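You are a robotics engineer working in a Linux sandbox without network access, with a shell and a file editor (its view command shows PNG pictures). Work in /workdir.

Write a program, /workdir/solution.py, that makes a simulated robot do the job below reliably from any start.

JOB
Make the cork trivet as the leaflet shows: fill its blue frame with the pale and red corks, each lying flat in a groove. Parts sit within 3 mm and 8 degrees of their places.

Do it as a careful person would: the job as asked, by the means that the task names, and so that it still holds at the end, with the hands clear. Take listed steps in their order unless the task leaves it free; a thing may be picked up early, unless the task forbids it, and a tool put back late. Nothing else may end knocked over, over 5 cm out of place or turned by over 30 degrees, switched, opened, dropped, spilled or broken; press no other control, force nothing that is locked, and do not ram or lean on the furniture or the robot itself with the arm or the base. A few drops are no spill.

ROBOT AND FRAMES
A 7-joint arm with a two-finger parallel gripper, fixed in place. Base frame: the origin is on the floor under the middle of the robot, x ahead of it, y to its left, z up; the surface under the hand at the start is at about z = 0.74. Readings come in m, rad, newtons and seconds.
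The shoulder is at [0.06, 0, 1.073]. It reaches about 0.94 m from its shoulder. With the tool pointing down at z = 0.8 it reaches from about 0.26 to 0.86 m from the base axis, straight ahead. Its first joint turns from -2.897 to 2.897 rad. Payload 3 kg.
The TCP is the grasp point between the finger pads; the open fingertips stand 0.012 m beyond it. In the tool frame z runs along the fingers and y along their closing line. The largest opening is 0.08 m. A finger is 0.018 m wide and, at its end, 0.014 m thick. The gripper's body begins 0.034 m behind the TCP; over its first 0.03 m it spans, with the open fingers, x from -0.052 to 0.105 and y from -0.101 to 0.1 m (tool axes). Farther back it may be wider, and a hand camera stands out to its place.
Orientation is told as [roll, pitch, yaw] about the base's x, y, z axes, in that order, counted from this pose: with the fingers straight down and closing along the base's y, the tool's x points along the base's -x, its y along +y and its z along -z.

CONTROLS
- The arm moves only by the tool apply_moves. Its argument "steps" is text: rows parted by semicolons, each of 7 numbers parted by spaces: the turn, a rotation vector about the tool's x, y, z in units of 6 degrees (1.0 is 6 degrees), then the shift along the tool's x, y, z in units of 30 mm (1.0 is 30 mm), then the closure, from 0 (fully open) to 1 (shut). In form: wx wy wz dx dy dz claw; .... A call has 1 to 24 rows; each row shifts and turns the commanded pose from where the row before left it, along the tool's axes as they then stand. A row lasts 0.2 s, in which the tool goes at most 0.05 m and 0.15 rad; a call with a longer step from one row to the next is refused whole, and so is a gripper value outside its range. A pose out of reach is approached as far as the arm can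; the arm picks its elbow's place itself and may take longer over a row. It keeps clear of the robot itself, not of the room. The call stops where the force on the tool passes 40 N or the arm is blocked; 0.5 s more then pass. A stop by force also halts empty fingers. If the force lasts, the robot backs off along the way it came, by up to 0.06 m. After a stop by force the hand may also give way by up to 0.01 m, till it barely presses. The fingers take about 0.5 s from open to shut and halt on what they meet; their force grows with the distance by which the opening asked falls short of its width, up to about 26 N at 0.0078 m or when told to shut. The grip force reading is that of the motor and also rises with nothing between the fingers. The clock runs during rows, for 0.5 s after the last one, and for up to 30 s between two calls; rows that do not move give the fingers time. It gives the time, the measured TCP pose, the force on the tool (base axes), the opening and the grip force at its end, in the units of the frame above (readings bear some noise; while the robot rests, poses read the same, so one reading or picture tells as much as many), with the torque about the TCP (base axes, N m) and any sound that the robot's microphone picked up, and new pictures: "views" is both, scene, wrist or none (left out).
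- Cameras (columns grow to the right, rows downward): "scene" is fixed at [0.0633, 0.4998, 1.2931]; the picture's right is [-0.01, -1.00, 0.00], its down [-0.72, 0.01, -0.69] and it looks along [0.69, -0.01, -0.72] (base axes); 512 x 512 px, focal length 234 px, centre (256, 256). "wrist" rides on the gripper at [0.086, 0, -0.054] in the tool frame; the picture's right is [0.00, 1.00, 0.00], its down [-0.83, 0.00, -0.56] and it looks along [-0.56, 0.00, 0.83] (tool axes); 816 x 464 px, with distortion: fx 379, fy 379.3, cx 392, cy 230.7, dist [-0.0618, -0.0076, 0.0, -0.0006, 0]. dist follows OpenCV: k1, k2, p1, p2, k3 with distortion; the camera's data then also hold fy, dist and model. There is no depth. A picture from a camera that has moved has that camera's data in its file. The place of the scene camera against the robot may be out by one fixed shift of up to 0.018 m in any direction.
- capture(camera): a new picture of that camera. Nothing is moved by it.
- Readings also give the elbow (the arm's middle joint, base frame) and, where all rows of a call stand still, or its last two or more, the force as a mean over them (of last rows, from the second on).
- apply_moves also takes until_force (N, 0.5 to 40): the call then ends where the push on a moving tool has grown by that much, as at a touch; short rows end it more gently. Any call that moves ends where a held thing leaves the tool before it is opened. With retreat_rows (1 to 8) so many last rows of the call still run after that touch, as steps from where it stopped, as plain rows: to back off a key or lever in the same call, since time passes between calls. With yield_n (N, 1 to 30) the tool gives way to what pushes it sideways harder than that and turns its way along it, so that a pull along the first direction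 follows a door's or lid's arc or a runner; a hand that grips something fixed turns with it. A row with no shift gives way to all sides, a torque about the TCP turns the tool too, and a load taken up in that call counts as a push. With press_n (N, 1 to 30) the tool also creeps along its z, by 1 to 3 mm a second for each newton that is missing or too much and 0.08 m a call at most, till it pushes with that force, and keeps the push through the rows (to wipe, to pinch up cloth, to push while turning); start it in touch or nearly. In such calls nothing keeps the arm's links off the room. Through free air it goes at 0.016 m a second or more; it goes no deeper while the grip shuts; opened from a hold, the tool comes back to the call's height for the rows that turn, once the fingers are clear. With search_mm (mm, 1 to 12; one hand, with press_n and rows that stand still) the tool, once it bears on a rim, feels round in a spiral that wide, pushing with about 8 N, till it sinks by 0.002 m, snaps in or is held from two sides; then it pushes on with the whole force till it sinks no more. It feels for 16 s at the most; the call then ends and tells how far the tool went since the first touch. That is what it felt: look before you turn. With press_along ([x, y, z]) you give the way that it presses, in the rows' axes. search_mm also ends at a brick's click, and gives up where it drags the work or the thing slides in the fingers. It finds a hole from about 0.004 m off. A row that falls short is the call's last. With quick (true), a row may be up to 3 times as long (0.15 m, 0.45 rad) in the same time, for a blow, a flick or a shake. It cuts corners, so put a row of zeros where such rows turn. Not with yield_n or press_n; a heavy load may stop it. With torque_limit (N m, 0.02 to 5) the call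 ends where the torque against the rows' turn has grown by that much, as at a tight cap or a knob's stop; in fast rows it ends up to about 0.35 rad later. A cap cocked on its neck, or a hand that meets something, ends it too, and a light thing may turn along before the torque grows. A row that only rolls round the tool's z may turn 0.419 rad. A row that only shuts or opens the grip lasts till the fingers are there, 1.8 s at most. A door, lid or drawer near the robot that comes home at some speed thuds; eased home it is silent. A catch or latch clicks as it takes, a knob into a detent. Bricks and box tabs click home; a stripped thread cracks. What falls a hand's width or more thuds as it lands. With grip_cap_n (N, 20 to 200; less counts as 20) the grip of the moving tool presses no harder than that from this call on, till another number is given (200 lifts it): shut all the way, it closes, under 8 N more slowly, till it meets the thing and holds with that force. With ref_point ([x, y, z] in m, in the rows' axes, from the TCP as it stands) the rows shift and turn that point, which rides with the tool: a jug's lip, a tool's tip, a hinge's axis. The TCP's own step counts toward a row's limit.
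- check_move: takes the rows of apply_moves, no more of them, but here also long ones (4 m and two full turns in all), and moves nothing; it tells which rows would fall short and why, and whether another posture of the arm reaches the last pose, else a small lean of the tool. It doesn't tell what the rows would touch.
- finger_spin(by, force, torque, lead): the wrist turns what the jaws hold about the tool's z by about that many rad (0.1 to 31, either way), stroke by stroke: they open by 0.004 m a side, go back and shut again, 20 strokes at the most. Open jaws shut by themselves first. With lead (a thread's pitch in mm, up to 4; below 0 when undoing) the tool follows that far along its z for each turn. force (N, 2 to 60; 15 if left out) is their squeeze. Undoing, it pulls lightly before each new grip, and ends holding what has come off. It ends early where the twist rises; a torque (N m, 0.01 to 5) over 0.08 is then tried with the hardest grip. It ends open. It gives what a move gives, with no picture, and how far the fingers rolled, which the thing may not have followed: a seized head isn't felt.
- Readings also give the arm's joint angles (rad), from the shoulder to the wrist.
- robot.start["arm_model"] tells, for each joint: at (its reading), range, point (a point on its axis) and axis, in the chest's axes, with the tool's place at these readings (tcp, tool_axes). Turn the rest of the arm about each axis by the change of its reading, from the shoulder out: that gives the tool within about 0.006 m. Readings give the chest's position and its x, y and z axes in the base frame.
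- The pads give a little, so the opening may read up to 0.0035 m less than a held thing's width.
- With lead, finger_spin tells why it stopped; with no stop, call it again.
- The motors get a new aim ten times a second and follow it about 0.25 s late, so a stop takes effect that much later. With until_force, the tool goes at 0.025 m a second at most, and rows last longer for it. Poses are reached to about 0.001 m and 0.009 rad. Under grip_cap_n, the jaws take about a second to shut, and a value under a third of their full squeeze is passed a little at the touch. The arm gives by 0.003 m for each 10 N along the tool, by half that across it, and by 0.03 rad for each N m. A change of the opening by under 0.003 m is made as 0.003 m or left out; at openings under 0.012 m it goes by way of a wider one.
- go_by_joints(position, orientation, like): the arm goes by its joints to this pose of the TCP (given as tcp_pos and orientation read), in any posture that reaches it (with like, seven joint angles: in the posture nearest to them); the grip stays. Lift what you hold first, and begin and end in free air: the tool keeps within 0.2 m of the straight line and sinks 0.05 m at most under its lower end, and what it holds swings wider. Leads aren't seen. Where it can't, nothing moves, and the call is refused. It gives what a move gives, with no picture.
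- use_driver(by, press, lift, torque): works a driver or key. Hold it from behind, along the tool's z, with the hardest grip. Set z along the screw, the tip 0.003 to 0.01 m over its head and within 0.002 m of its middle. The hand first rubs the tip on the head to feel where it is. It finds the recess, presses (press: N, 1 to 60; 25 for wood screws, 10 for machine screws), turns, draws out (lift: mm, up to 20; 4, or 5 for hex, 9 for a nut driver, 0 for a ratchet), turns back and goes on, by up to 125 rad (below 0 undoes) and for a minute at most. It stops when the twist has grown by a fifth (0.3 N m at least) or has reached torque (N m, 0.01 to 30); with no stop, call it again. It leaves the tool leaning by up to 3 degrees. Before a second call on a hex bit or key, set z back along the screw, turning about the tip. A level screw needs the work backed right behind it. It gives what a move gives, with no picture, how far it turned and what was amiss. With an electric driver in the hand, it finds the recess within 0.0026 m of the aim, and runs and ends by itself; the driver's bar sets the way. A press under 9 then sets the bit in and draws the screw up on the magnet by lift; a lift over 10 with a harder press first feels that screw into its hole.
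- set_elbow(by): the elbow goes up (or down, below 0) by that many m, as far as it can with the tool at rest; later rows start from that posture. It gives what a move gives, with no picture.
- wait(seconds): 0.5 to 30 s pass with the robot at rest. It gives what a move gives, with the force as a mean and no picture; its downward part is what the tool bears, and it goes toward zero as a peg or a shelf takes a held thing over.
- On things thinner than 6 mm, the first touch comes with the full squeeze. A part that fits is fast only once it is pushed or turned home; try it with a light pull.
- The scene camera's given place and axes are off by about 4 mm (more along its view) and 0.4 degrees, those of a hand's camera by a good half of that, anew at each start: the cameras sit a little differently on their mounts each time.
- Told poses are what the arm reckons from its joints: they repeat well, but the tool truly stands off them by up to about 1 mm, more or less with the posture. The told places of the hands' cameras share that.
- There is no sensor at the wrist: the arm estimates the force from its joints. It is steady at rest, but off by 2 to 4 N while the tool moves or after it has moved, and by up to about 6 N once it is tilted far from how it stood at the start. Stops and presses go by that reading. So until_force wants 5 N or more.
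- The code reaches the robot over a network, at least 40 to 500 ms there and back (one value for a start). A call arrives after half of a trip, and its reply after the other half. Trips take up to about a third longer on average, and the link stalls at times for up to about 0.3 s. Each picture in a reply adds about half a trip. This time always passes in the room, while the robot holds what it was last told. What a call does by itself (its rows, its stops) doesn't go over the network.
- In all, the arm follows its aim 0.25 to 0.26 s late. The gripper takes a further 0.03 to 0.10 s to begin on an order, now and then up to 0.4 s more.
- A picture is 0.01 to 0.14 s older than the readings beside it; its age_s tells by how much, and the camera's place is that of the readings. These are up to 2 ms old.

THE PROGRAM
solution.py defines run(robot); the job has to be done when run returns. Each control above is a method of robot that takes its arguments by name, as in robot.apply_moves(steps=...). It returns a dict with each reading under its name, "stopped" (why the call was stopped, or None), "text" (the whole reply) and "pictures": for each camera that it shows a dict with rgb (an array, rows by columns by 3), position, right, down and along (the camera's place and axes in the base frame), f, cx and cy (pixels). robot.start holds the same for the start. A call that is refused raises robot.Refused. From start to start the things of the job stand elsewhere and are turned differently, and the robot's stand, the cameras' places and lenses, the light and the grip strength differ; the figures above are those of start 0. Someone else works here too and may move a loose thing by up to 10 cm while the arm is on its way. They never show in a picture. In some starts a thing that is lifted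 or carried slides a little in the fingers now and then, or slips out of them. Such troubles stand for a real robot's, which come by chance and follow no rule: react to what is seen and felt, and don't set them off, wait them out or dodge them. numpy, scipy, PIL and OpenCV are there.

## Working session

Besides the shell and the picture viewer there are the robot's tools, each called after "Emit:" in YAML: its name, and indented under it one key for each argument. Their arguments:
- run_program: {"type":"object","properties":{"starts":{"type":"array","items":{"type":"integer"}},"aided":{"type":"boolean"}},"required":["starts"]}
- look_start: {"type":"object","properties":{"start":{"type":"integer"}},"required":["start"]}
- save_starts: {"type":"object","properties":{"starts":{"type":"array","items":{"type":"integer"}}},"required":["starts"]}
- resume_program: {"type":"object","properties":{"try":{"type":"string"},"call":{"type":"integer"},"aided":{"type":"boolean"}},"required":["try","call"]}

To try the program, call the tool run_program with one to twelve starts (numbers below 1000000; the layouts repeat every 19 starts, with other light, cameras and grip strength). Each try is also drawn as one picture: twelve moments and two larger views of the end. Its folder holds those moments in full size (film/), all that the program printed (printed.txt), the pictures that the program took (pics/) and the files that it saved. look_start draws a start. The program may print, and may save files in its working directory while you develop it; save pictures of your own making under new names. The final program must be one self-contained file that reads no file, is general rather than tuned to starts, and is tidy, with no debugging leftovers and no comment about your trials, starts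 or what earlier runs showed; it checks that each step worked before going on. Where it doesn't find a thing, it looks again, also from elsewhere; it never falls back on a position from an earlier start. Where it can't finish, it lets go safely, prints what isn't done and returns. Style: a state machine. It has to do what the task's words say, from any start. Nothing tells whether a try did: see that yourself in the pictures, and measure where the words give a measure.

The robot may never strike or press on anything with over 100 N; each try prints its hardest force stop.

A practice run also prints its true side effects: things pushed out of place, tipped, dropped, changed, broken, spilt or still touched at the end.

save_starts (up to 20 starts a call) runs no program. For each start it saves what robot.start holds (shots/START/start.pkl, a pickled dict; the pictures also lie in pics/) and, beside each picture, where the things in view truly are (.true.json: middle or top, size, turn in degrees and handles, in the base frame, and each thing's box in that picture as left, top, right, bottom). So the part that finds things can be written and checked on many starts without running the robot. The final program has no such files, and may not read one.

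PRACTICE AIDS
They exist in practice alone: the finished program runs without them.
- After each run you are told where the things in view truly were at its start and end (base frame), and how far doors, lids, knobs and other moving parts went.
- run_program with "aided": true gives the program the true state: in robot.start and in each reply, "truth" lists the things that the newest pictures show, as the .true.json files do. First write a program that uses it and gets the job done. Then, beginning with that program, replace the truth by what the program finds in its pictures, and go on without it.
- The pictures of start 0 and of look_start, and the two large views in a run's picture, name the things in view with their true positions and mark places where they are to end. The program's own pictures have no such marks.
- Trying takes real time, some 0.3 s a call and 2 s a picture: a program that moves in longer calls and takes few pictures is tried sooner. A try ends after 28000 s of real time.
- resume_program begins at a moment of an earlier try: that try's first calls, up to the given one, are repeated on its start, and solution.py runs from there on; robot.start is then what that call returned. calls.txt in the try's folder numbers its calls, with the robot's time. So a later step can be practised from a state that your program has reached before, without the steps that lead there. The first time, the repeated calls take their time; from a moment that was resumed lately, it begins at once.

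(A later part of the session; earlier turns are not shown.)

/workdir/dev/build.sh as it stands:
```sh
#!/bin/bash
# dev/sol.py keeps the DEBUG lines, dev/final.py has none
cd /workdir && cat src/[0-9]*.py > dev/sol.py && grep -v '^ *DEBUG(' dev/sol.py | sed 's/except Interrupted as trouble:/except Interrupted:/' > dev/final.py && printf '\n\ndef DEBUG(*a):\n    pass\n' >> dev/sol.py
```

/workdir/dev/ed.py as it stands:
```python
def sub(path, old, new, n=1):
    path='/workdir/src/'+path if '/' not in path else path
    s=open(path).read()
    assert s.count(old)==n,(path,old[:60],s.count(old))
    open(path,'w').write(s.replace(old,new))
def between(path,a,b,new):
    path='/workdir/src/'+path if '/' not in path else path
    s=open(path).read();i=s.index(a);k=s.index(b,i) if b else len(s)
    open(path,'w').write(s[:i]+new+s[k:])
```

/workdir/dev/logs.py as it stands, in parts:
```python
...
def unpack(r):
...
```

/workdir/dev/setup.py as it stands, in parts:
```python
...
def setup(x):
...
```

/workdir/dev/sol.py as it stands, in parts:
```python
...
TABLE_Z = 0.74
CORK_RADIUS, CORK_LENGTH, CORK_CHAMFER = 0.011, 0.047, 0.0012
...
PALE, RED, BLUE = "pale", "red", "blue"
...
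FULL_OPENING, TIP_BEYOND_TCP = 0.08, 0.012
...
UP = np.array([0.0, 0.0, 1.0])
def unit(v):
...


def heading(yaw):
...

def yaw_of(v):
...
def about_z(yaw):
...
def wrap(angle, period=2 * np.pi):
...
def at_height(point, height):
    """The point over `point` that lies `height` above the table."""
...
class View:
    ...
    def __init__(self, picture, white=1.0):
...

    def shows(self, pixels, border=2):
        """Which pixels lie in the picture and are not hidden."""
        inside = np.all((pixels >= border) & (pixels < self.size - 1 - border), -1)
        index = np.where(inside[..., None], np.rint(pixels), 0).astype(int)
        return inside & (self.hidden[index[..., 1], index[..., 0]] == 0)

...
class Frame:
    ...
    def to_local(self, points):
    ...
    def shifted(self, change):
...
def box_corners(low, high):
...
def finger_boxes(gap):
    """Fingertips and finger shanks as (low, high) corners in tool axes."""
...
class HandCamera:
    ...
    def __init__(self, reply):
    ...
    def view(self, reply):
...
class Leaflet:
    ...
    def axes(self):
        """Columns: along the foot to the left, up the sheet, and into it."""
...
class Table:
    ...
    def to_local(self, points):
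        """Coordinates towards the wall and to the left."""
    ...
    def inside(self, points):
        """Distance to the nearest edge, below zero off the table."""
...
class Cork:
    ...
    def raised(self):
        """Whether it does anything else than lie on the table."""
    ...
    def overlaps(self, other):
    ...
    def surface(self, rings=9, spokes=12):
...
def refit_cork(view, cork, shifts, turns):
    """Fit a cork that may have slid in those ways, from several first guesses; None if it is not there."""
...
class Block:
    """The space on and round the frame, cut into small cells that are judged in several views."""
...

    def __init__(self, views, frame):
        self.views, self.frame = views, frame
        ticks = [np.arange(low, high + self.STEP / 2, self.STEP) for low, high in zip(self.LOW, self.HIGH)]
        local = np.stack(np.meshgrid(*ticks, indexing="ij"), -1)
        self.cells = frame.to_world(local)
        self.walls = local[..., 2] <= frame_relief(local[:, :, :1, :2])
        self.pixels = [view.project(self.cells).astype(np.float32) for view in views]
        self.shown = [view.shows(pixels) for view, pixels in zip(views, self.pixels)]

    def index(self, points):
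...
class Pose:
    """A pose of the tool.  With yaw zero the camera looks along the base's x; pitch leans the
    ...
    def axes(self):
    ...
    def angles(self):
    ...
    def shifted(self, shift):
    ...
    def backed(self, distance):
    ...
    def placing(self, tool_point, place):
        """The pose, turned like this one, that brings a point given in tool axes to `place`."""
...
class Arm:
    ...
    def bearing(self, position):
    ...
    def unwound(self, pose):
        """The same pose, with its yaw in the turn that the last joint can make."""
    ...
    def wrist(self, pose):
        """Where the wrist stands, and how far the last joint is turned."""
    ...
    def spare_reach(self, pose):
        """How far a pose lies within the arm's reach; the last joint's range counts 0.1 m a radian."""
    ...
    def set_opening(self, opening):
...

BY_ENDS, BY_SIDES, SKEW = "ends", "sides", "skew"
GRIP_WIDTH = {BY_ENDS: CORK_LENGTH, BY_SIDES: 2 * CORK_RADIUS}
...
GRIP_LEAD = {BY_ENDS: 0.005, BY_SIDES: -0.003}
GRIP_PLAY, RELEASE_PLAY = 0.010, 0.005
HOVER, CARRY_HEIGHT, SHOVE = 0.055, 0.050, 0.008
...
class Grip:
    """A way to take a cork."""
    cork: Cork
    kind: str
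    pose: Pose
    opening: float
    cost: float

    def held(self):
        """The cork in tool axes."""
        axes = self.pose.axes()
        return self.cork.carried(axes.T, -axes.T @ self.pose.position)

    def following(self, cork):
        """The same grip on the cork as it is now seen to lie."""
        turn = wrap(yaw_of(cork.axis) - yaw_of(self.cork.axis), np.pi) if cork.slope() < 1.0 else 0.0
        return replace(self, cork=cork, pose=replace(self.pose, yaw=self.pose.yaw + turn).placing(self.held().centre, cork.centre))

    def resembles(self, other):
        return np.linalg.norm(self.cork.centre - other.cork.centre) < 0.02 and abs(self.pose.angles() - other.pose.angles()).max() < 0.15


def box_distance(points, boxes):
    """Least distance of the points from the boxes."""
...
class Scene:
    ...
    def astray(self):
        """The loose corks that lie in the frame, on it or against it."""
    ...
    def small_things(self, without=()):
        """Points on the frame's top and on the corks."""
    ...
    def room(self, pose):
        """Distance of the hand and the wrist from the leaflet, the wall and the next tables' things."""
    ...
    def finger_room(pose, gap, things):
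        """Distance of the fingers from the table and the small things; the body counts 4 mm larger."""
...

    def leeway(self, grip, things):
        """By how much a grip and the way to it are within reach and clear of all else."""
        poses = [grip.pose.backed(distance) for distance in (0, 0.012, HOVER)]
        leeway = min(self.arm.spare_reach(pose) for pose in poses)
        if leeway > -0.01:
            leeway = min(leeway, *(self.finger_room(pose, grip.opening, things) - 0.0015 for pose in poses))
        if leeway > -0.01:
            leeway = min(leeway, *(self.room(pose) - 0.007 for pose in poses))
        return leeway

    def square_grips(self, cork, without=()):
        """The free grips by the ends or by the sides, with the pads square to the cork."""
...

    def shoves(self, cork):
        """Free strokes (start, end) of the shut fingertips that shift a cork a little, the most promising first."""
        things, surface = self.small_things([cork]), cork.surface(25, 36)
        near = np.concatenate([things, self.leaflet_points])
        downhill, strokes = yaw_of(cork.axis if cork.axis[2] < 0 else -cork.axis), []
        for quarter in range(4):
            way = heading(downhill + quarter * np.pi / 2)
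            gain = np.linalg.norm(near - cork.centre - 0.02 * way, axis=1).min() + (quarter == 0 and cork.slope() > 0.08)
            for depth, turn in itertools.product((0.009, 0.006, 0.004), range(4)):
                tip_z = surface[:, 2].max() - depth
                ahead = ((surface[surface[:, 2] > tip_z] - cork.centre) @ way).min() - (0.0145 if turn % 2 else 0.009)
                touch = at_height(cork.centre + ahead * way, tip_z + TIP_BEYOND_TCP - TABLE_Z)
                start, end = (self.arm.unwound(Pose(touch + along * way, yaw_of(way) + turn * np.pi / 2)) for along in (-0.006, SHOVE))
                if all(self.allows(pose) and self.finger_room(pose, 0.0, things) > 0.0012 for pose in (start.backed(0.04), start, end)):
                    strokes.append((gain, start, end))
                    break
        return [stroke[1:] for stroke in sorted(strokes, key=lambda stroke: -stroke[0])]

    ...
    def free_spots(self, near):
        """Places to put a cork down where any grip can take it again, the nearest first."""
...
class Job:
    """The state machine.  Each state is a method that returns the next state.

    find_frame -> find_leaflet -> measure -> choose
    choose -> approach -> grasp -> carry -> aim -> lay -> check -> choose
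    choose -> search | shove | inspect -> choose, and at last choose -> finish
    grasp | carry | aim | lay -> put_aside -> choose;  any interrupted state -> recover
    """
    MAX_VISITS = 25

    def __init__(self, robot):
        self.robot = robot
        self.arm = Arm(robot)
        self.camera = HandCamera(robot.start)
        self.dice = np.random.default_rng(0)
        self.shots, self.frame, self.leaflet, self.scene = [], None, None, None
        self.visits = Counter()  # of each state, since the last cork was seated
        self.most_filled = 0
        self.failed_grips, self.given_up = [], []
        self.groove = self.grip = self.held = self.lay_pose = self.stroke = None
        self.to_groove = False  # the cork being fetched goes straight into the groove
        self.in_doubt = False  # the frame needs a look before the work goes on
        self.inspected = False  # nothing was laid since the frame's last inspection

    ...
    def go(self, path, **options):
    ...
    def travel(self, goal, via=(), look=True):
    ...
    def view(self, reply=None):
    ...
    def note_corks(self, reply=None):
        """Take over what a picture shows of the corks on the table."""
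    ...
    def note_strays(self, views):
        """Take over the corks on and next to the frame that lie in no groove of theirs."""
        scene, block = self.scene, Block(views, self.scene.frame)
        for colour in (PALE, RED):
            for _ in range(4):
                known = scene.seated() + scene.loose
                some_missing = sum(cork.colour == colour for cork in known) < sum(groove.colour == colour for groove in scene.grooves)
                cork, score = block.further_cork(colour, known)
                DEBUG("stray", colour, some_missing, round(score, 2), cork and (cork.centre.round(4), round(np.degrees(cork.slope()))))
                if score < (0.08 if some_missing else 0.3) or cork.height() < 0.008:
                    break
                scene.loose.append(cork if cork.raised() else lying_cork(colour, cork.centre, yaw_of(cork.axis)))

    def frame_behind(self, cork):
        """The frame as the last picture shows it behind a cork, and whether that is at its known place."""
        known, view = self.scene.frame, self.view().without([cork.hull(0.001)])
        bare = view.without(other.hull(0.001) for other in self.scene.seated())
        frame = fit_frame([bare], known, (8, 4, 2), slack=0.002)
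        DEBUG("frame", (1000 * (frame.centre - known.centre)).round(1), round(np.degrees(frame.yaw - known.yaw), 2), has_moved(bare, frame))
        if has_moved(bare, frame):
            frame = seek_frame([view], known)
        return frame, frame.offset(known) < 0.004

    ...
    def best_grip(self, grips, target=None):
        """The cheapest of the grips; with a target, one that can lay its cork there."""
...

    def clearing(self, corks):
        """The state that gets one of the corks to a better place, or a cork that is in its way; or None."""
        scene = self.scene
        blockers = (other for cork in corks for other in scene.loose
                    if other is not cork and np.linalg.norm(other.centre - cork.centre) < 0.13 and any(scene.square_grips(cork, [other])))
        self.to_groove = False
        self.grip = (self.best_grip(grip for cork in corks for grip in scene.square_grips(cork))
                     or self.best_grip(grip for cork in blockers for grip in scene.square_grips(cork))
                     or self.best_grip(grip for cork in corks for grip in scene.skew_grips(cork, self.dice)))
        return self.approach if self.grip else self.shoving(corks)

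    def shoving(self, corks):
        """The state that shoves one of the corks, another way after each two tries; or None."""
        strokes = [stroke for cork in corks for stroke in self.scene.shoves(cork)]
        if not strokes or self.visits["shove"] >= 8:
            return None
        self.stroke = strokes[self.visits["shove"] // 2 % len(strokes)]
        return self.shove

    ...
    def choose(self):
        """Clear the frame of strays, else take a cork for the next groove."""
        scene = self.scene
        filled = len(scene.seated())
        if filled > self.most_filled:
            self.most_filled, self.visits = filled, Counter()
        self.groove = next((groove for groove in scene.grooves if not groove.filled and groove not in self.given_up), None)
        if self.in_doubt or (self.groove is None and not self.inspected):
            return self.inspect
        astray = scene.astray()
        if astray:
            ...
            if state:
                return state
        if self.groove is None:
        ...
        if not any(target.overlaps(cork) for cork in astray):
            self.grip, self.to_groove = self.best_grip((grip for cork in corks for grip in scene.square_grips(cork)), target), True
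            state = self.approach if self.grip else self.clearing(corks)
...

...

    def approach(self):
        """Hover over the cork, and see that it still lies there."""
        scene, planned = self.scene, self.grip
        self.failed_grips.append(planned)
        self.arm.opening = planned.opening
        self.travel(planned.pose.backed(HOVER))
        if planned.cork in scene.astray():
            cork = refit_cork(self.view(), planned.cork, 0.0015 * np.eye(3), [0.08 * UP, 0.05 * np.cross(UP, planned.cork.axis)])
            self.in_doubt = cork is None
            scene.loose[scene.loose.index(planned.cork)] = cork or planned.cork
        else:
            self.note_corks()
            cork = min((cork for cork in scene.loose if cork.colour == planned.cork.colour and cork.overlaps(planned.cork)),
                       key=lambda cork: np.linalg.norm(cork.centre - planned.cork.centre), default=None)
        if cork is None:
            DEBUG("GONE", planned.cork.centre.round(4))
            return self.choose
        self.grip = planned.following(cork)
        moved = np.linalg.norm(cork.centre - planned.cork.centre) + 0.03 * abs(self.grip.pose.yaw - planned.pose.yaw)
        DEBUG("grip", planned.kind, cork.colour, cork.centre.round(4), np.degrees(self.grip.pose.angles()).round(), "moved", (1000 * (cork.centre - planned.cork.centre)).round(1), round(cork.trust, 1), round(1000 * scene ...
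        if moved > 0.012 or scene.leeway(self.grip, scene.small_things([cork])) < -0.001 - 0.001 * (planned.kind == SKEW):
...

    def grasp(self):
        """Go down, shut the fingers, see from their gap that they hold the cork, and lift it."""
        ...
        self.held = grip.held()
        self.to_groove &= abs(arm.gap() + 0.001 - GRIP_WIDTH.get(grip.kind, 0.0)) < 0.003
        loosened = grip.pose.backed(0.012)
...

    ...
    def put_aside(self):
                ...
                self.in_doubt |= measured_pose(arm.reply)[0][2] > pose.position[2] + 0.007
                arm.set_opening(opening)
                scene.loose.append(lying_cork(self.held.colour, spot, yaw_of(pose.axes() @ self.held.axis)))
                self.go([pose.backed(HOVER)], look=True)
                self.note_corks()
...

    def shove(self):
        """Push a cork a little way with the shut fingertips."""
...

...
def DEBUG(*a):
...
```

View /workdir/my/b.png

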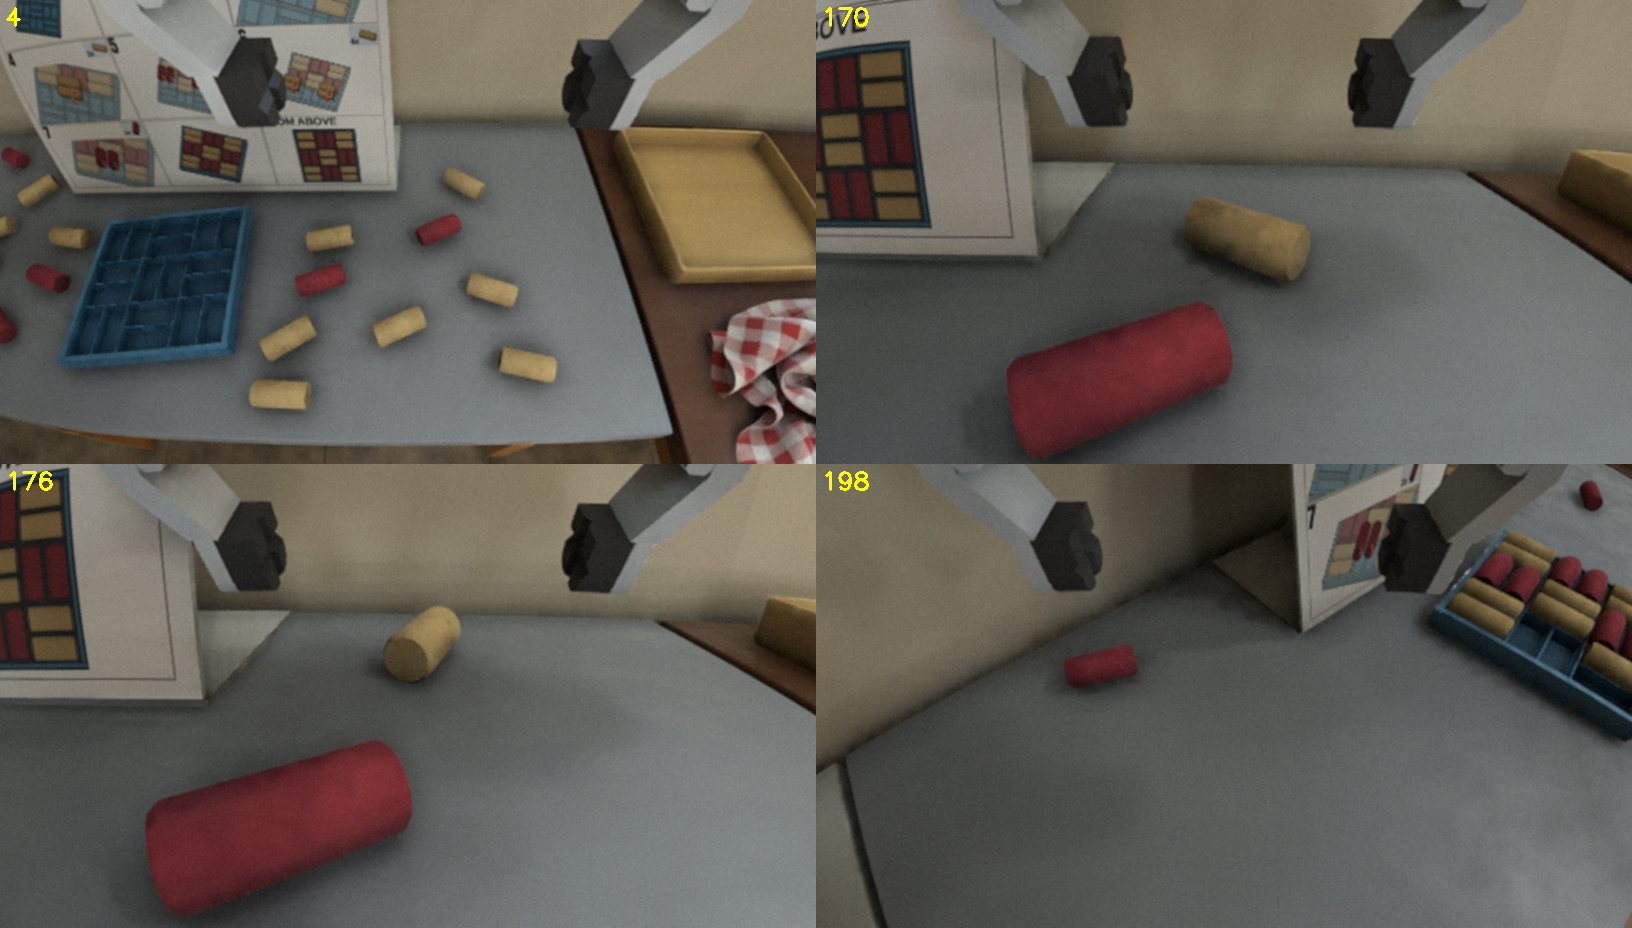

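View /workdir/my/a.png

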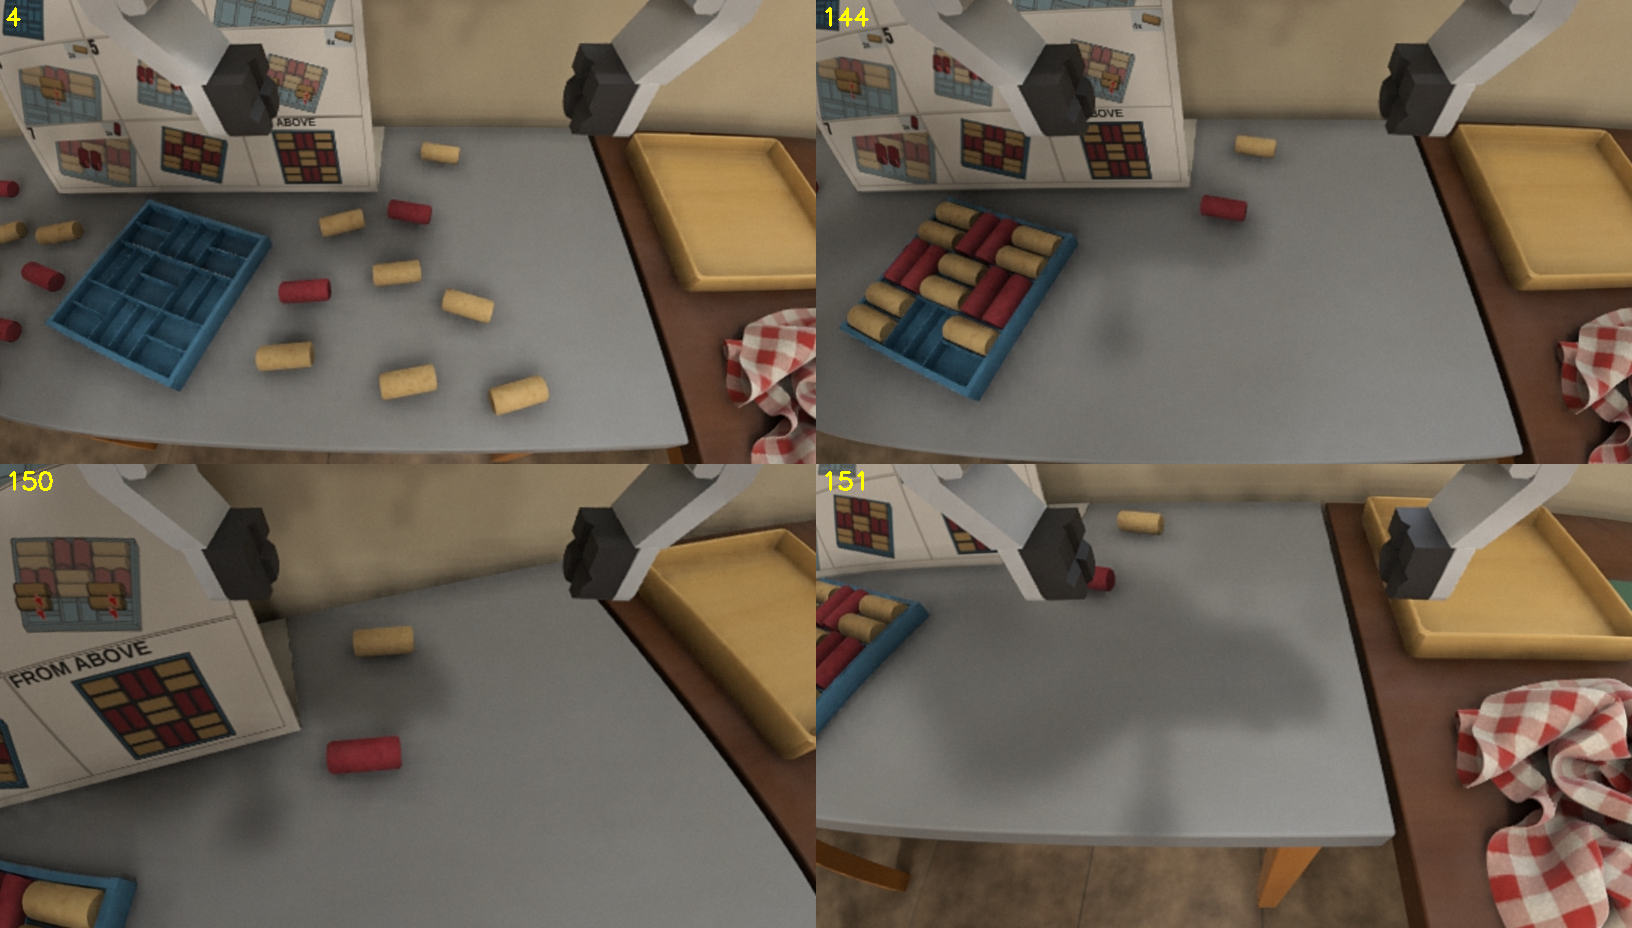

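```bash
cd /workdir/dev && cat > t_far.py <<'EOF'
from setup import *
import time
np.set_printoptions(suppress=True,linewidth=170)
rng=np.random.default_rng(0);none=np.zeros((0,3))
for run in ('010_start6','010_start10','010_start12'):
    L,j=setup(run);sc=j.scene;arm=j.arm;tb=sc.table;lf=sc.leaflet
    j.note_corks(unpack(L[4][2]));c=max(sc.loose,key=lambda c:np.linalg.norm(c.centre-arm.shoulder));sc.loose=[c]
    b=arm.bearing(c.centre)
    print(run,c.centre.round(4),'bearing %.0f axis %.0f leaflet yaw %.0f'%tuple(np.degrees([b,S.yaw_of(c.axis)%np.pi,lf.yaw])),'rel edge',((c.centre-lf.foot)@S.about_z(lf.yaw)+[0,.21,0]).round(3),'wall',(tb.high[0]-tb.to_local(c.centre)[0]).round(3))
    surf=c.surface(13,36)
    for name,d in (('roll',S.unit(np.cross(S.UP,c.axis))*-np.sign(np.cross(S.UP,c.axis)@S.heading(b))),('axial',c.axis*-np.sign(c.axis@S.heading(b+np.pi/2)))):
        def ev(x):
            yaw,roll,pitch,side,h,off=x
            p=arm.unwound(S.Pose(c.centre,yaw,roll,pitch));A=p.axes()
            box=S.finger_boxes(.08)[0 if side<0 else 3];K=S.box_corners(*box)@A.T
            low=K[np.argsort(K[:,2])[:2]].mean(0)
            base=p.shifted(S.at_height(c.centre+off*np.cross(S.UP,d),h)-(p.position+low))
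            if arm.spare_reach(base)<-.03: return -1,None
            for back in np.arange(0.002,.05,.001):
                q=base.shifted(-back*d)
                if S.box_distance((surf-q.position)@A,S.finger_boxes(.08))>.0015: break
            P=[q,q.shifted(S.UP*.026),q.shifted(d*.025),q.shifted(S.UP*.026).backed(.04)]
            if S.box_distance((surf-P[1].position)@A,S.finger_boxes(.08))<.002: return -1,None
            r=min(arm.spare_reach(p) for p in P);room=min(sc.room(p) for p in P);fr=sc.finger_room(q,.08,none)
            return min(r,room-.007,fr-.002+.01*(fr>.002)),(r*1e3,room*1e3,fr*1e3,np.degrees(arm.wrist(q)[1]),back*1e3)
        lo=np.array([-np.pi,-.35,-1.0,-1,.006,-(.008 if name=='roll' else .003)]);hi=np.array([np.pi,.35,.55,1,.014,-lo[5]])
        R=[(*ev(x),x) for x in rng.uniform(lo,hi,(2500,6))];R=sorted([r for r in R if r[1]],key=lambda r:-r[0])
        out=[]
        for s,info,x in R[:5]:
            for it in range(200):
                y=np.clip(x+rng.normal(size=6)*[.08,.04,.04,0,.002,.002],lo-[9,0,0,0,0,0],hi+[9,0,0,0,0,0]);s2,i2=ev(y)
                if s2>s: s,x,info=s2,y,i2
            out.append((round(s*1e3,1),name,np.degrees(x[:3]).round(),int(np.sign(x[3])),(x[4:]*1e3).round(),'reach room fr tw back',np.round(info,1)))
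        for o in sorted(out,key=lambda o:-o[0])[:3]: print('   ',*o)
    # where would a square grip exist?
    for db in (0.01,0,-.01,-.02,-.03,-.04,-.05,-.06,-.08,-.1):
        print('   %5.2f '%db,''.join('#' if any(sc.square_grips(S.replace(c,centre=c.centre+db*S.heading(b)-dl*S.heading(b+np.pi/2)),[c])) else '.' for dl in np.arange(-.02,.1,.01)))
EOF
time python3 t_far.py
```

```text
Traceback (most recent call last):
  File "/workdir/dev/t_far.py", line 6, in <module>
    L,j=setup(run);sc=j.scene;arm=j.arm;tb=sc.table;lf=sc.leaflet
        ~~~~~^^^^^
  File "/workdir/dev/setup.py", line 20, in setup
    while j.scene is None: st=st()
                              ~~^^
  File "/workdir/dev/sol.py", line 1509, in find_leaflet
    self.leaflet = find_leaflet([self.camera.view(shot) for shot in self.shots], self.frame)
                                 ~~~~~~~~~~~~~~~~^^^^^^
  File "/workdir/dev/sol.py", line 383, in view
    view = self.place(View(reply["pictures"]["wrist"], self.white), reply, self.correction)
                           ~~~~~~~~~~~~~~~~~^^^^^^^^^
KeyError: 'wrist'

real	0m0.959s
user	0m1.010s
sys	0m0.205s
```

```bash
cd /workdir/dev && sed -i 's/while j.scene is None: st=st()/while j.scene is None: j.visits[st.__name__]+=1;st=st()/' setup.py && time python3 t_far.py
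```

```text
010_start6 [0.8809 0.2787 0.751 ] bearing 19 axis 99 leaflet yaw 45 rel edge [ 0.004 -0.081  0.011] wall 0.119
    14.6 roll [-171.    0.  -48.] -1 [14.  8.] reach room fr tw back [ 14.6  22.1   8.  165.   16. ]
    14.6 roll [185.  -4. -44.] -1 [14.  8.] reach room fr tw back [ 14.8  21.6   7.1 162.1  16. ]
    14.2 roll [-172.    1.  -44.] -1 [14.  8.] reach room fr tw back [ 14.5  21.2  12.9 165.   15. ]
    1.8 axial [-85.   7. -44.] 1 [14. -3.] reach room fr tw back [  3.5   8.8   2.2 -82.   34. ]
    1.6 axial [-89.   3. -50.] 1 [14. -3.] reach room fr tw back [  3.1   8.6   2.3 -84.5  36. ]
    1.3 axial [95. -6. 27.] -1 [14. -0.] reach room fr tw back [ 1.3  8.3  2.3 87.1 30. ]
    0.01  .......#####
    0.00  .......#####
   -0.01  ......######
   -0.02  ......######
   -0.03  .....#######
   -0.04  ...#########
   -0.05  ############
   -0.06  ############
   -0.08  ############
   -0.10  ############
010_start10 [0.8934 0.278  0.751 ] bearing 18 axis 123 leaflet yaw 45 rel edge [ 0.06  -0.076  0.011] wall 0.061
    -6.3 roll [-167.   -4.  -42.] -1 [14.  7.] reach room fr tw back [ -6.3   1.1   6.5 177.8  17. ]
    -6.5 roll [165. -10. -26.] -1 [13.  0.] reach room fr tw back [ -6.5   0.5  -4.3 142.3  19. ]
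    -6.6 roll [-166.   -7.  -43.] -1 [14.  4.] reach room fr tw back [ -6.6   1.1   2.2 181.7  17. ]
    -10.8 axial [-22.  13.   7.] 1 [14. -2.] reach room fr tw back [-10.8  -3.   -8.7 -38.6  33. ]
    -11.3 axial [152. -12.  -6.] -1 [13. -3.] reach room fr tw back [-10.   -4.3  -8.1 135.4  33. ]
    -12.0 axial [-21.  14.   8.] 1 [14. -3.] reach room fr tw back [ -8.4  -5.   -9.5 -37.2  33. ]
    0.01  ............
    0.00  ............
   -0.01  ............
   -0.02  ............
   -0.03  ........####
   -0.04  ........####
   -0.05  ........####
   -0.06  ....########
   -0.08  ....########
   -0.10  .###########
010_start12 [0.8942 0.2821 0.751 ] bearing 19 axis 105 leaflet yaw 46 rel edge [ 0.028 -0.067  0.011] wall 0.109
    -3.6 roll [-174.   -7.  -39.] -1 [14.  8.] reach room fr tw back [ -3.5   3.4   1.6 167.8  16. ]
    -3.6 roll [-168.   -6.  -46.] -1 [14.  8.] reach room fr tw back [ -3.6   4.    3.6 176.8  16. ]
    -4.5 roll [178.  -7. -34.] -1 [14.  8.] reach room fr tw back [ -4.1   2.5   2.1 156.5  16. ]
    -6.8 axial [-87.   9. -50.] 1 [14. -2.] reach room fr tw back [ -2.8   0.5  -4.8 -78.1  35. ]
    -9.5 axial [109. -12.  23.] -1 [14. -3.] reach room fr tw back [ -5.8  -1.1  -7.5 102.4  29. ]
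    -10.4 axial [127. -13.   1.] -1 [14. -3.] reach room fr tw back [-10.1  -3.4  -7.1 109.2  34. ]
    0.01  .........###
    0.00  ........####
   -0.01  ........####
   -0.02  ........####
   -0.03  ........####
   -0.04  ......######
   -0.05  ....########
   -0.06  ...#########
   -0.08  ############
   -0.10  ############
real	1m29.189s
user	1m31.529s
sys	0m1.283s
```

```bash
cd /workdir/dev && python3 - <<'EOF'
from ed import *
p='70_plan.py'
sub(p,'BY_ENDS, BY_SIDES, SKEW = "ends", "sides", "skew"','BY_ENDS, BY_SIDES = "ends", "sides"')
between(p,'    def leeway(','    def shoves(','''    def leeway(self, poses, opening, things):
        """By how much the poses are within reach and clear of all else, beyond the least that is safe."""
        leeway = min(self.arm.spare_reach(pose) for pose in poses)
        if leeway > -0.02:
            leeway = min(leeway, *(self.finger_room(pose, opening, things) - 0.0015 for pose in poses))
        if leeway > -0.02:
            leeway = min(leeway, *(self.room(pose) - 0.007 for pose in poses))
        return leeway

    def grips(self, cork, leaning=False):
        """The free grips by the ends or by the sides; with `leaning`, by the sides with the hand leaning along the cork."""
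        things, slope = self.small_things([cork]), np.arcsin(cork.axis[2])
        for flip in (0, 1) if cork.slope() < 0.8 else ():
            yaw, rise = yaw_of(cork.axis) + flip * np.pi, slope * (1 - 2 * flip)
            if leaning:
                ways = [(BY_SIDES, offset, yaw, 0.0, pitch, abs(pitch) + 50 * abs(offset))
                        for pitch in np.radians([0, 12, -12, 22, -22, -32, -42]) for offset in (0, 0.012, -0.012)]
            else:
                ways = [(BY_ENDS, 0, yaw - np.pi / 2, rise, pitch, abs(pitch)) for pitch in np.radians([0, 12, -12, 22, -22, -32, -42])]
                ways += [(BY_SIDES, 0, yaw, roll, rise, 0.3 + 3 * abs(roll)) for roll in np.radians([0, 10, -10])]
            for kind, offset, *angles, cost in ways:
                pose = self.arm.unwound(Pose(cork.centre + offset * cork.axis, *angles).backed(TIP_BEYOND_TCP + GRIP_LEAD[kind]))
                grip = Grip(cork, kind, pose, cost + 0.1 * abs(self.arm.wrist(pose)[1]))
                leeway = self.leeway(grip.way_in(), grip.opening(), things)
                if leeway > 0.0005:
                    yield replace(grip, cost=grip.cost + 80 * max(0.0045 - leeway, 0) + 30 * max(0.02 - self.room(pose), 0))

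    def rolling_stroke(self, cork, way, values):
        """Poses in which one open fingertip comes down on a cork's top, rolls it that way and rises.

        `values` are the hand's yaw, roll and pitch, the finger's side, and its place along the cork.
        """
        *angles, side, along = values
        pose = self.arm.unwound(Pose(cork.centre, *angles))
        corners = box_corners(*finger_boxes(FULL_OPENING)[0]) * [1, np.copysign(1, side), 1]
        tip = np.average(corners, 0, np.exp(-corners @ pose.axes()[2] / 0.001))
        touch = pose.placing(tip, cork.centre + CORK_RADIUS * UP + along * cork.axis - 0.003 * way)
        return [touch.shifted(UP * 0.008).backed(0.035),
                *(touch.shifted(ahead * way + up * UP) for ahead, up in ((0, 0.008), (0, 0), (0.005, -0.003), (0.03, -0.003), (0.04, 0.012)))]

    def best_rolling_stroke(self, cork, dice):
        """The stroke with most leeway that rolls a cork towards free ground, found by refining random ones; or None."""
        spots = self.free_spots(cork.centre)
        if cork.raised() or not spots:
            return None
        way = unit(np.cross(UP, cork.axis))
        way *= np.sign(way @ (spots[0] - cork.centre))
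        things = self.small_things([cork])
        things = things[np.linalg.norm(things - cork.centre, axis=1) < 0.2]
        low, high = np.array([-np.pi, -0.25, -0.9, -1, -0.014]), np.array([np.pi, 0.25, 0.5, 1, 0.014])

        def judged(trials):
            return [(min(self.leeway(self.rolling_stroke(cork, way, values), FULL_OPENING, things), 0.01) - 0.3 * abs(values[4])
                     - 0.002 * abs(values[2]), values) for values in np.clip(trials, low - [1, 0, 0, 0, 0], high + [1, 0, 0, 0, 0])]

        def best(options, count):
            return sorted(options, key=lambda option: -option[0])[:count]

        found = best(judged(dice.uniform(low, high, (600, 5))), 4)
        for spread in np.geomspace(1.0, 0.2, 6):
            changes = spread * dice.normal(size=(15, 5)) * [0.2, 0.07, 0.12, 0, 0.005]
            found = [best([option, *judged(option[1] + changes)], 1)[0] for option in found]
        stroke = self.rolling_stroke(cork, way, best(found, 1)[0][1])
        return stroke if self.leeway(stroke, FULL_OPENING, things) > 0 else None

''')
sub(p,'''    opening: float
    cost: float
''','''    cost: float

    def opening(self):
        return GRIP_WIDTH[self.kind] + GRIP_PLAY

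    def way_in(self):
        return [self.pose.backed(distance) for distance in (HOVER, 0.012, 0)]
''')
j='80_job.py'
between(j,'    def clearing(','    def shoving(','''    def clearing(self, corks):
        """The state that gets one of the corks to a better place, or a cork that is in its way; or None."""
        scene, self.to_groove = self.scene, False
        neighbours = [other for other in scene.loose if any(np.linalg.norm(other.centre - cork.centre) < 0.13 for cork in corks)
                      and all(np.linalg.norm(other.centre - spot) > 0.03 for spot in self.used_spots)]
        for some, leaning in ((corks, False), (corks, True), (neighbours, False), (neighbours, True)):
            self.grip = self.best_grip(grip for cork in some for grip in scene.grips(cork, leaning))
            if self.grip:
                return self.approach
        for cork in corks if self.visits["roll"] < 16 else ():
            self.cork, self.stroke = cork, scene.best_rolling_stroke(cork, self.dice)
            if self.stroke:
                return self.roll
        return self.shoving(corks)

''')
sub(j,'for grip in scene.square_grips(cork)), target)','for grip in scene.grips(cork)), target)')
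sub(j,'self.failed_grips, self.given_up = [], []','self.failed_grips, self.used_spots, self.given_up = [], [], []')
sub(j,'self.groove = self.grip = self.held','self.groove = self.cork = self.grip = self.held')
sub(j,'MAX_VISITS = 25','MAX_VISITS = 60')
between(j,'    def approach(','    def grasp(','''    def approach(self):
        """Hover over the cork, and see that it still lies there."""
        scene, planned = self.scene, self.grip
        self.failed_grips.append(planned)
        self.arm.opening = planned.opening()
        self.travel(planned.pose.backed(HOVER))
        cork = self.cork_again(planned.cork)
        if cork is None:
            DEBUG("GONE", planned.cork.centre.round(4))
            return self.choose
        self.grip = planned.following(cork)
        moved = np.linalg.norm(cork.centre - planned.cork.centre) + 0.03 * abs(self.grip.pose.yaw - planned.pose.yaw)
        leeway = scene.leeway(self.grip.way_in(), planned.opening(), scene.small_things([cork]))
        DEBUG("grip", planned.kind, cork.colour, cork.centre.round(4), np.degrees(self.grip.pose.angles()).round(), "moved", (1000 * (cork.centre - planned.cork.centre)).round(1), round(cork.trust, 1), round(1000 * leeway, 1))
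        if moved > 0.012 or leeway < -0.001:
            self.failed_grips.pop()
            return self.choose
        return self.grasp

''')
sub(j,'''    def frame_behind(''','''    def cork_again(self, cork):
        """A cork as the last picture shows it; None if it is not there."""
        scene = self.scene
        if cork in scene.astray():
            fitted = refit_cork(self.view(), cork, 0.0015 * np.eye(3), [0.08 * UP, 0.05 * np.cross(UP, cork.axis)])
            scene.loose[scene.loose.index(cork)], self.in_doubt = fitted or cork, fitted is None
            return fitted
        self.note_corks()
        return min((other for other in scene.loose if other.colour == cork.colour and other.overlaps(cork)),
                   key=lambda other: np.linalg.norm(other.centre - cork.centre), default=None)

    def frame_behind(''')
sub(j,'GRIP_WIDTH.get(grip.kind, 0.0)','GRIP_WIDTH[grip.kind]')
sub(j,'''                arm.set_opening(opening)
''','''                arm.set_opening(opening)
                self.used_spots.append(spot)
''')
sub(j,'''    def shove(self):''','''    def roll(self):
        """Roll a cork that no grip gets at, by a light stroke over its top."""
        self.arm.opening = FULL_OPENING
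        self.travel(self.stroke[0])
        cork = self.cork_again(self.cork)
        if cork is not None and np.linalg.norm(cork.centre - self.cork.centre) < 0.003:
            stroke = [pose.shifted(cork.centre - self.cork.centre) for pose in self.stroke]
            DEBUG("roll", cork.centre.round(4), np.degrees(stroke[0].angles()).round(), round(1000 * self.scene.leeway(stroke, FULL_OPENING, self.scene.small_things([cork])), 1))
            self.go(stroke[1:3], step=0.01)
            self.go(stroke[3:], step=0.01)
            self.go([stroke[-1].backed(0.04)], look=True)
            self.scene.loose.remove(cork)
            self.note_corks()
        return self.choose

    def shove(self):''')
sub(j,'choose -> search | shove | inspect','choose -> search | roll | shove | inspect')
sub(j,'Block(views, self.scene.frame)','Block(views, self.scene.frame, self.scene.table)')
b='55_block.py'
sub(b,'def __init__(self, views, frame):','def __init__(self, views, frame, table):')
sub(b,'''        self.shown = [view.shows(pixels) for view, pixels in zip(views, self.pixels)]
''','''        self.shown = [view.shows(pixels) & (table.inside(view.beyond(self.cells)) > 0.008) for view, pixels in zip(views, self.pixels)]
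''')
sub('20_view.py','''    def shows(''','''    def beyond(self, points):
        """The places at the table's height that the points stand in front of."""
        rays = points - self.origin
        return self.origin + rays * (TABLE_Z - self.origin[2]) / np.minimum(rays[..., 2:], -1e-3)

    def shows(''')
EOF
cat > test_far.py <<'EOF'


# ---- DEV: go for the farthest cork only
class Test(Job):
    far = None

    def choose(self):
        scene = self.scene
        cork = max((c for c in scene.loose if c.colour == PALE and scene.table.to_local(c.centre)[1] < 0), key=lambda c: np.linalg.norm(c.centre - self.arm.shoulder))
        if self.far is not None:
            cork = min((c for c in scene.loose if c.colour == PALE), key=lambda c: np.linalg.norm(c.centre - self.far))
        self.far = cork.centre
        DEBUG("far", cork.centre.round(4), round(np.degrees(yaw_of(cork.axis)) % 180))
        if any(np.linalg.norm(cork.centre - s) < .03 for s in self.used_spots) or any(scene.grips(cork)):
            return None
        return self.clearing([cork])


def run(robot):
    Test(robot).run()
EOF
cat > deploy.sh <<'EOF'
#!/bin/bash
cd /workdir && dev/build.sh && cat dev/sol.py ${1:+dev/$1} dev/wrap.py > solution.py && python3 -c "import ast;ast.parse(open('solution.py').read())" && wc -l solution.py
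EOF
./deploy.sh test_far.py; cat > t_far2.py <<'EOF'
from setup import *
import time
rng=np.random.default_rng(0)
for run in ('010_start6','010_start10','010_start12'):
    L,j=setup(run);sc=j.scene;arm=j.arm
    j.note_corks(unpack(L[4][2]));c=max(sc.loose,key=lambda c:np.linalg.norm(c.centre-arm.shoulder));sc.loose=[c]
    for k in range(3):
        t0=time.time();s=sc.best_rolling_stroke(c,rng)
        print(run,s and (np.degrees(s[0].angles()).round(),round(1e3*sc.leeway(s,.08,np.zeros((0,3))),1),round(1e3*min(map(arm.spare_reach,s)),1),round(1e3*min(map(sc.room,s)),1)),round(time.time()-t0,1))
EOF
python3 t_far2.py
```

```text
1873 solution.py
010_start6 (array([196.,  -2., -35.]), np.float64(11.1), np.float64(11.1), 20.7) 1.6
010_start6 (array([196.,   8., -33.]), 10.1, np.float64(11.3), 17.1) 1.6
010_start6 (array([200.,   9., -36.]), 11.1, np.float64(12.3), 18.1) 1.6
010_start10 (array([-19.,  10.,  23.]), np.float64(0.9), np.float64(1.5), 8.0) 1.7
010_start10 None 1.7
010_start10 (array([156., -10., -21.]), np.float64(0.5), np.float64(1.1), 8.0) 1.7
010_start12 (array([201.,   1., -48.]), 6.5, np.float64(6.7), 13.5) 1.6
010_start12 (array([200.,  -2., -45.]), 4.9, np.float64(5.5), 11.9) 1.5
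010_start12 (array([-100.,    2.,  -52.]), np.float64(4.4), np.float64(4.4), 12.2) 1.6
```

Emit:
run_program:
  starts: [6,10,12]
  aided: true

```text
start 6: the program ran to its end; ended at 143 s after 50 calls; force stops 0; side effects: none; picture: runs/011_start6/film.png
truly, at the start (base frame, m): trivet frame middle [0.564, 0.412, 0.75], turned 52.0 degrees; pale cork middle [0.72, 0.329, 0.751], turned 57.0 degrees; pale cork middle [0.625, 0.268, 0.751], turned 79.0 degrees; pale cork middle [0.49, 0.667, 0.751], turned -90.0 degrees; pale cork middle [0.705, 0.204, 0.751], turned -109.0 degrees; pale cork middle [0.504, 0.549, 0.751], turned -141.0 degrees; pale cork middle [0.591, 0.231, 0.751], turned 39.0 degrees; pale cork middle [0.881, 0.278, 0.751], turned 9.0 degrees; pale cork middle [0.76, 0.097, 0.751], turned -148.0 degrees; pale cork middle [0.795, 0.165, 0.751], turned 24.0 degrees; pale cork middle [0.423, 0.649, 0.751], turned -126.0 degrees; red cork middle [0.388, 0.599, 0.751], turned 98.0 degrees; red cork middle [0.397, 0.501, 0.751], turned -166.0 degrees; red cork middle [0.683, 0.295, 0.751], turned 65.0 degrees; red cork middle [0.464, 0.513, 0.751], turned 29.0 degrees; red cork middle [0.473, 0.776, 0.751], turned 21.0 degrees
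truly, at the end (base frame, m): trivet frame middle [0.564, 0.412, 0.75], turned 52.0 degrees; pale cork middle [0.72, 0.329, 0.751], turned 57.0 degrees; pale cork middle [0.625, 0.268, 0.751], turned 79.0 degrees; pale cork middle [0.49, 0.667, 0.751], turned -90.0 degrees; pale cork middle [0.705, 0.204, 0.751], turned -109.0 degrees; pale cork middle [0.504, 0.549, 0.751], turned -141.0 degrees; pale cork middle [0.591, 0.231, 0.751], turned 39.0 degrees; pale cork middle [0.83, 0.271, 0.751], turned -171.0 degrees; pale cork middle [0.76, 0.097, 0.751], turned -148.0 degrees; pale cork middle [0.779, 0.176, 0.751], turned -66.0 degrees; pale cork middle [0.423, 0.649, 0.751], turned -126.0 degrees; red cork middle [0.388, 0.599, 0.751], turned 98.0 degrees; red cork middle [0.397, 0.501, 0.751], turned -166.0 degrees; red cork middle [0.683, 0.295, 0.751], turned 65.0 degrees; red cork middle [0.464, 0.513, 0.751], turned 29.0 degrees; red cork middle [0.473, 0.776, 0.751], turned 21.0 degrees
 step 3, a red cork of step 3, a pale cork of step 4, a pale cork of step 4, a red cork of step 5, a red cork of step 5, a red cork of step 5, a red cork of step 5, a pale cork of step 6, a pale cork of step 6, a pale cork of step 6, a pale cork of step 6, a red cork of step 7, a red cork of step 7. | calls 50 cpu 34

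start 10: the program ran to its end; ended at 124 s after 44 calls; force stops 0; side effects: none; picture: runs/011_start10/film.png
truly, at the start (base frame, m): trivet frame middle [0.554, 0.352, 0.75], turned 117.0 degrees; pale cork middle [0.736, 0.279, 0.751], turned 62.0 degrees; pale cork middle [0.607, 0.197, 0.751], turned 51.0 degrees; pale cork middle [0.425, 0.566, 0.751], turned -119.0 degrees; pale cork middle [0.671, 0.104, 0.751], turned -124.0 degrees; pale cork middle [0.485, 0.507, 0.751], turned -122.0 degrees; pale cork middle [0.737, 0.189, 0.751], turned 50.0 degrees; pale cork middle [0.893, 0.278, 0.751], turned 33.0 degrees; pale cork middle [0.73, 0.03, 0.751], turned -120.0 degrees; pale cork middle [0.761, 0.115, 0.751], turned 27.0 degrees; pale cork middle [0.372, 0.524, 0.751], turned -140.0 degrees; red cork middle [0.433, 0.661, 0.751], turned 41.0 degrees; red cork middle [0.389, 0.432, 0.751], turned -139.0 degrees; red cork middle [0.658, 0.238, 0.751], turned 50.0 degrees; red cork middle [0.452, 0.458, 0.751], turned 29.0 degrees; red cork middle [0.323, 0.615, 0.751], turned 46.0 degrees
truly, at the end (base frame, m): trivet frame middle [0.554, 0.352, 0.75], turned 117.0 degrees; pale cork middle [0.73, 0.265, 0.751], turned -118.0 degrees; pale cork middle [0.607, 0.197, 0.751], turned 51.0 degrees; pale cork middle [0.671, 0.104, 0.751], turned -124.0 degrees; pale cork middle [0.485, 0.507, 0.751], turned -122.0 degrees; pale cork middle [0.737, 0.189, 0.751], turned 50.0 degrees; pale cork middle [0.846, 0.246, 0.751], turned -147.0 degrees; pale cork middle [0.73, 0.03, 0.751], turned -120.0 degrees; pale cork middle [0.761, 0.115, 0.751], turned 27.0 degrees; red cork middle [0.389, 0.432, 0.751], turned -139.0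 degrees; red cork middle [0.658, 0.238, 0.751], turned 50.0 degrees; red cork middle [0.676, 0.169, 0.751], turned 123.0 degrees; trivet leaflet middle [0.691, 0.482, 0.887], turned -45.0 degrees; bamboo tray middle [1.087, -0.033, 0.755], turned -45.0 degrees; red napkin middle [0.916, -0.189, 0.757], its own corners [[0.776, -0.216, 0.741], [0.889, -0.254, 0.741], [1.015, -0.178, 0.741], [0.855, -0.12, 0.754]], 26% lying open
 step 3, a red cork of step 3, a pale cork of step 4, a pale cork of step 4, a red cork of step 5, a red cork of step 5, a red cork of step 5, a red cork of step 5, a pale cork of step 6, a pale cork of step 6, a pale cork of step 6, a pale cork of step 6, a red cork of step 7, a red cork of step 7. | calls 44 cpu 26

start 12: the program ran to its end; ended at 209 s after 65 calls; force stops 0; side effects: none; picture: runs/011_start12/film.png
truly, at the start (base frame, m): trivet frame middle [0.549, 0.406, 0.75], turned -136.0 degrees; pale cork middle [0.711, 0.351, 0.751], turned 33.0 degrees; pale cork middle [0.63, 0.272, 0.751], turned 63.0 degrees; pale cork middle [0.511, 0.714, 0.751], turned -83.0 degrees; pale cork middle [0.672, 0.187, 0.751], turned -144.0 degrees; pale cork middle [0.483, 0.582, 0.751], turned -124.0 degrees; pale cork middle [0.701, 0.233, 0.751], turned 64.0 degrees; pale cork middle [0.894, 0.28, 0.751], turned 14.0 degrees; pale cork middle [0.761, 0.105, 0.751], turned -165.0 degrees; pale cork middle [0.838, 0.202, 0.751], turned 5.0 degrees; pale cork middle [0.372, 0.57, 0.751], turned -147.0 degrees; red cork middle [0.411, 0.627, 0.751], turned 89.0 degrees; red cork middle [0.399, 0.477, 0.751], turned -168.0 degrees; red cork middle [0.666, 0.32, 0.751], turned 47.0 degrees; red cork middle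 [0.462, 0.52, 0.751], turned 23.0 degrees; red cork middle [0.386, 0.696, 0.751], turned 59.0 degrees
truly, at the end (base frame, m): trivet frame middle [0.549, 0.406, 0.75], turned -136.0 degrees; pale cork middle [0.711, 0.351, 0.751], turned 33.0 degrees; pale cork middle [0.63, 0.272, 0.751], turned 63.0 degrees; pale cork middle [0.511, 0.714, 0.751], turned -83.0 degrees; pale cork middle [0.672, 0.187, 0.751], turned -144.0 degrees; pale cork middle [0.483, 0.582, 0.751], turned -124.0 degrees; pale cork middle [0.701, 0.233, 0.751], turned 64.0 degrees; pale cork middle [0.823, 0.264, 0.751], turned 14.0 degrees; pale cork middle [0.761, 0.105, 0.751], turned -165.0 degrees; pale cork middle [0.774, 0.186, 0.751], turned 149.0 degrees; pale cork middle [0.372, 0.57, 0.751], turned -147.0 degrees; red cork middle [0.411, 0.627, 0.751], turned 89.0 degrees; red cork middle [0.399, 0.477, 0.751], turned -168.0 degrees; red cork middle [0.666, 0.32, 0.751], turned 47.0 degrees; red cork middle [0.462, 0.52, 0.751], turned 23.0 degrees; red cork middle [0.386, 0.696, 0.751], turned 59.0 degrees
 step 3, a red cork of step 3, a pale cork of step 4, a pale cork of step 4, a red cork of step 5, a red cork of step 5, a red cork of step 5, a red cork of step 5, a pale cork of step 6, a pale cork of step 6, a pale cork of step 6, a pale cork of step 6, a red cork of step 7, a red cork of step 7. | calls 65 cpu 71
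```

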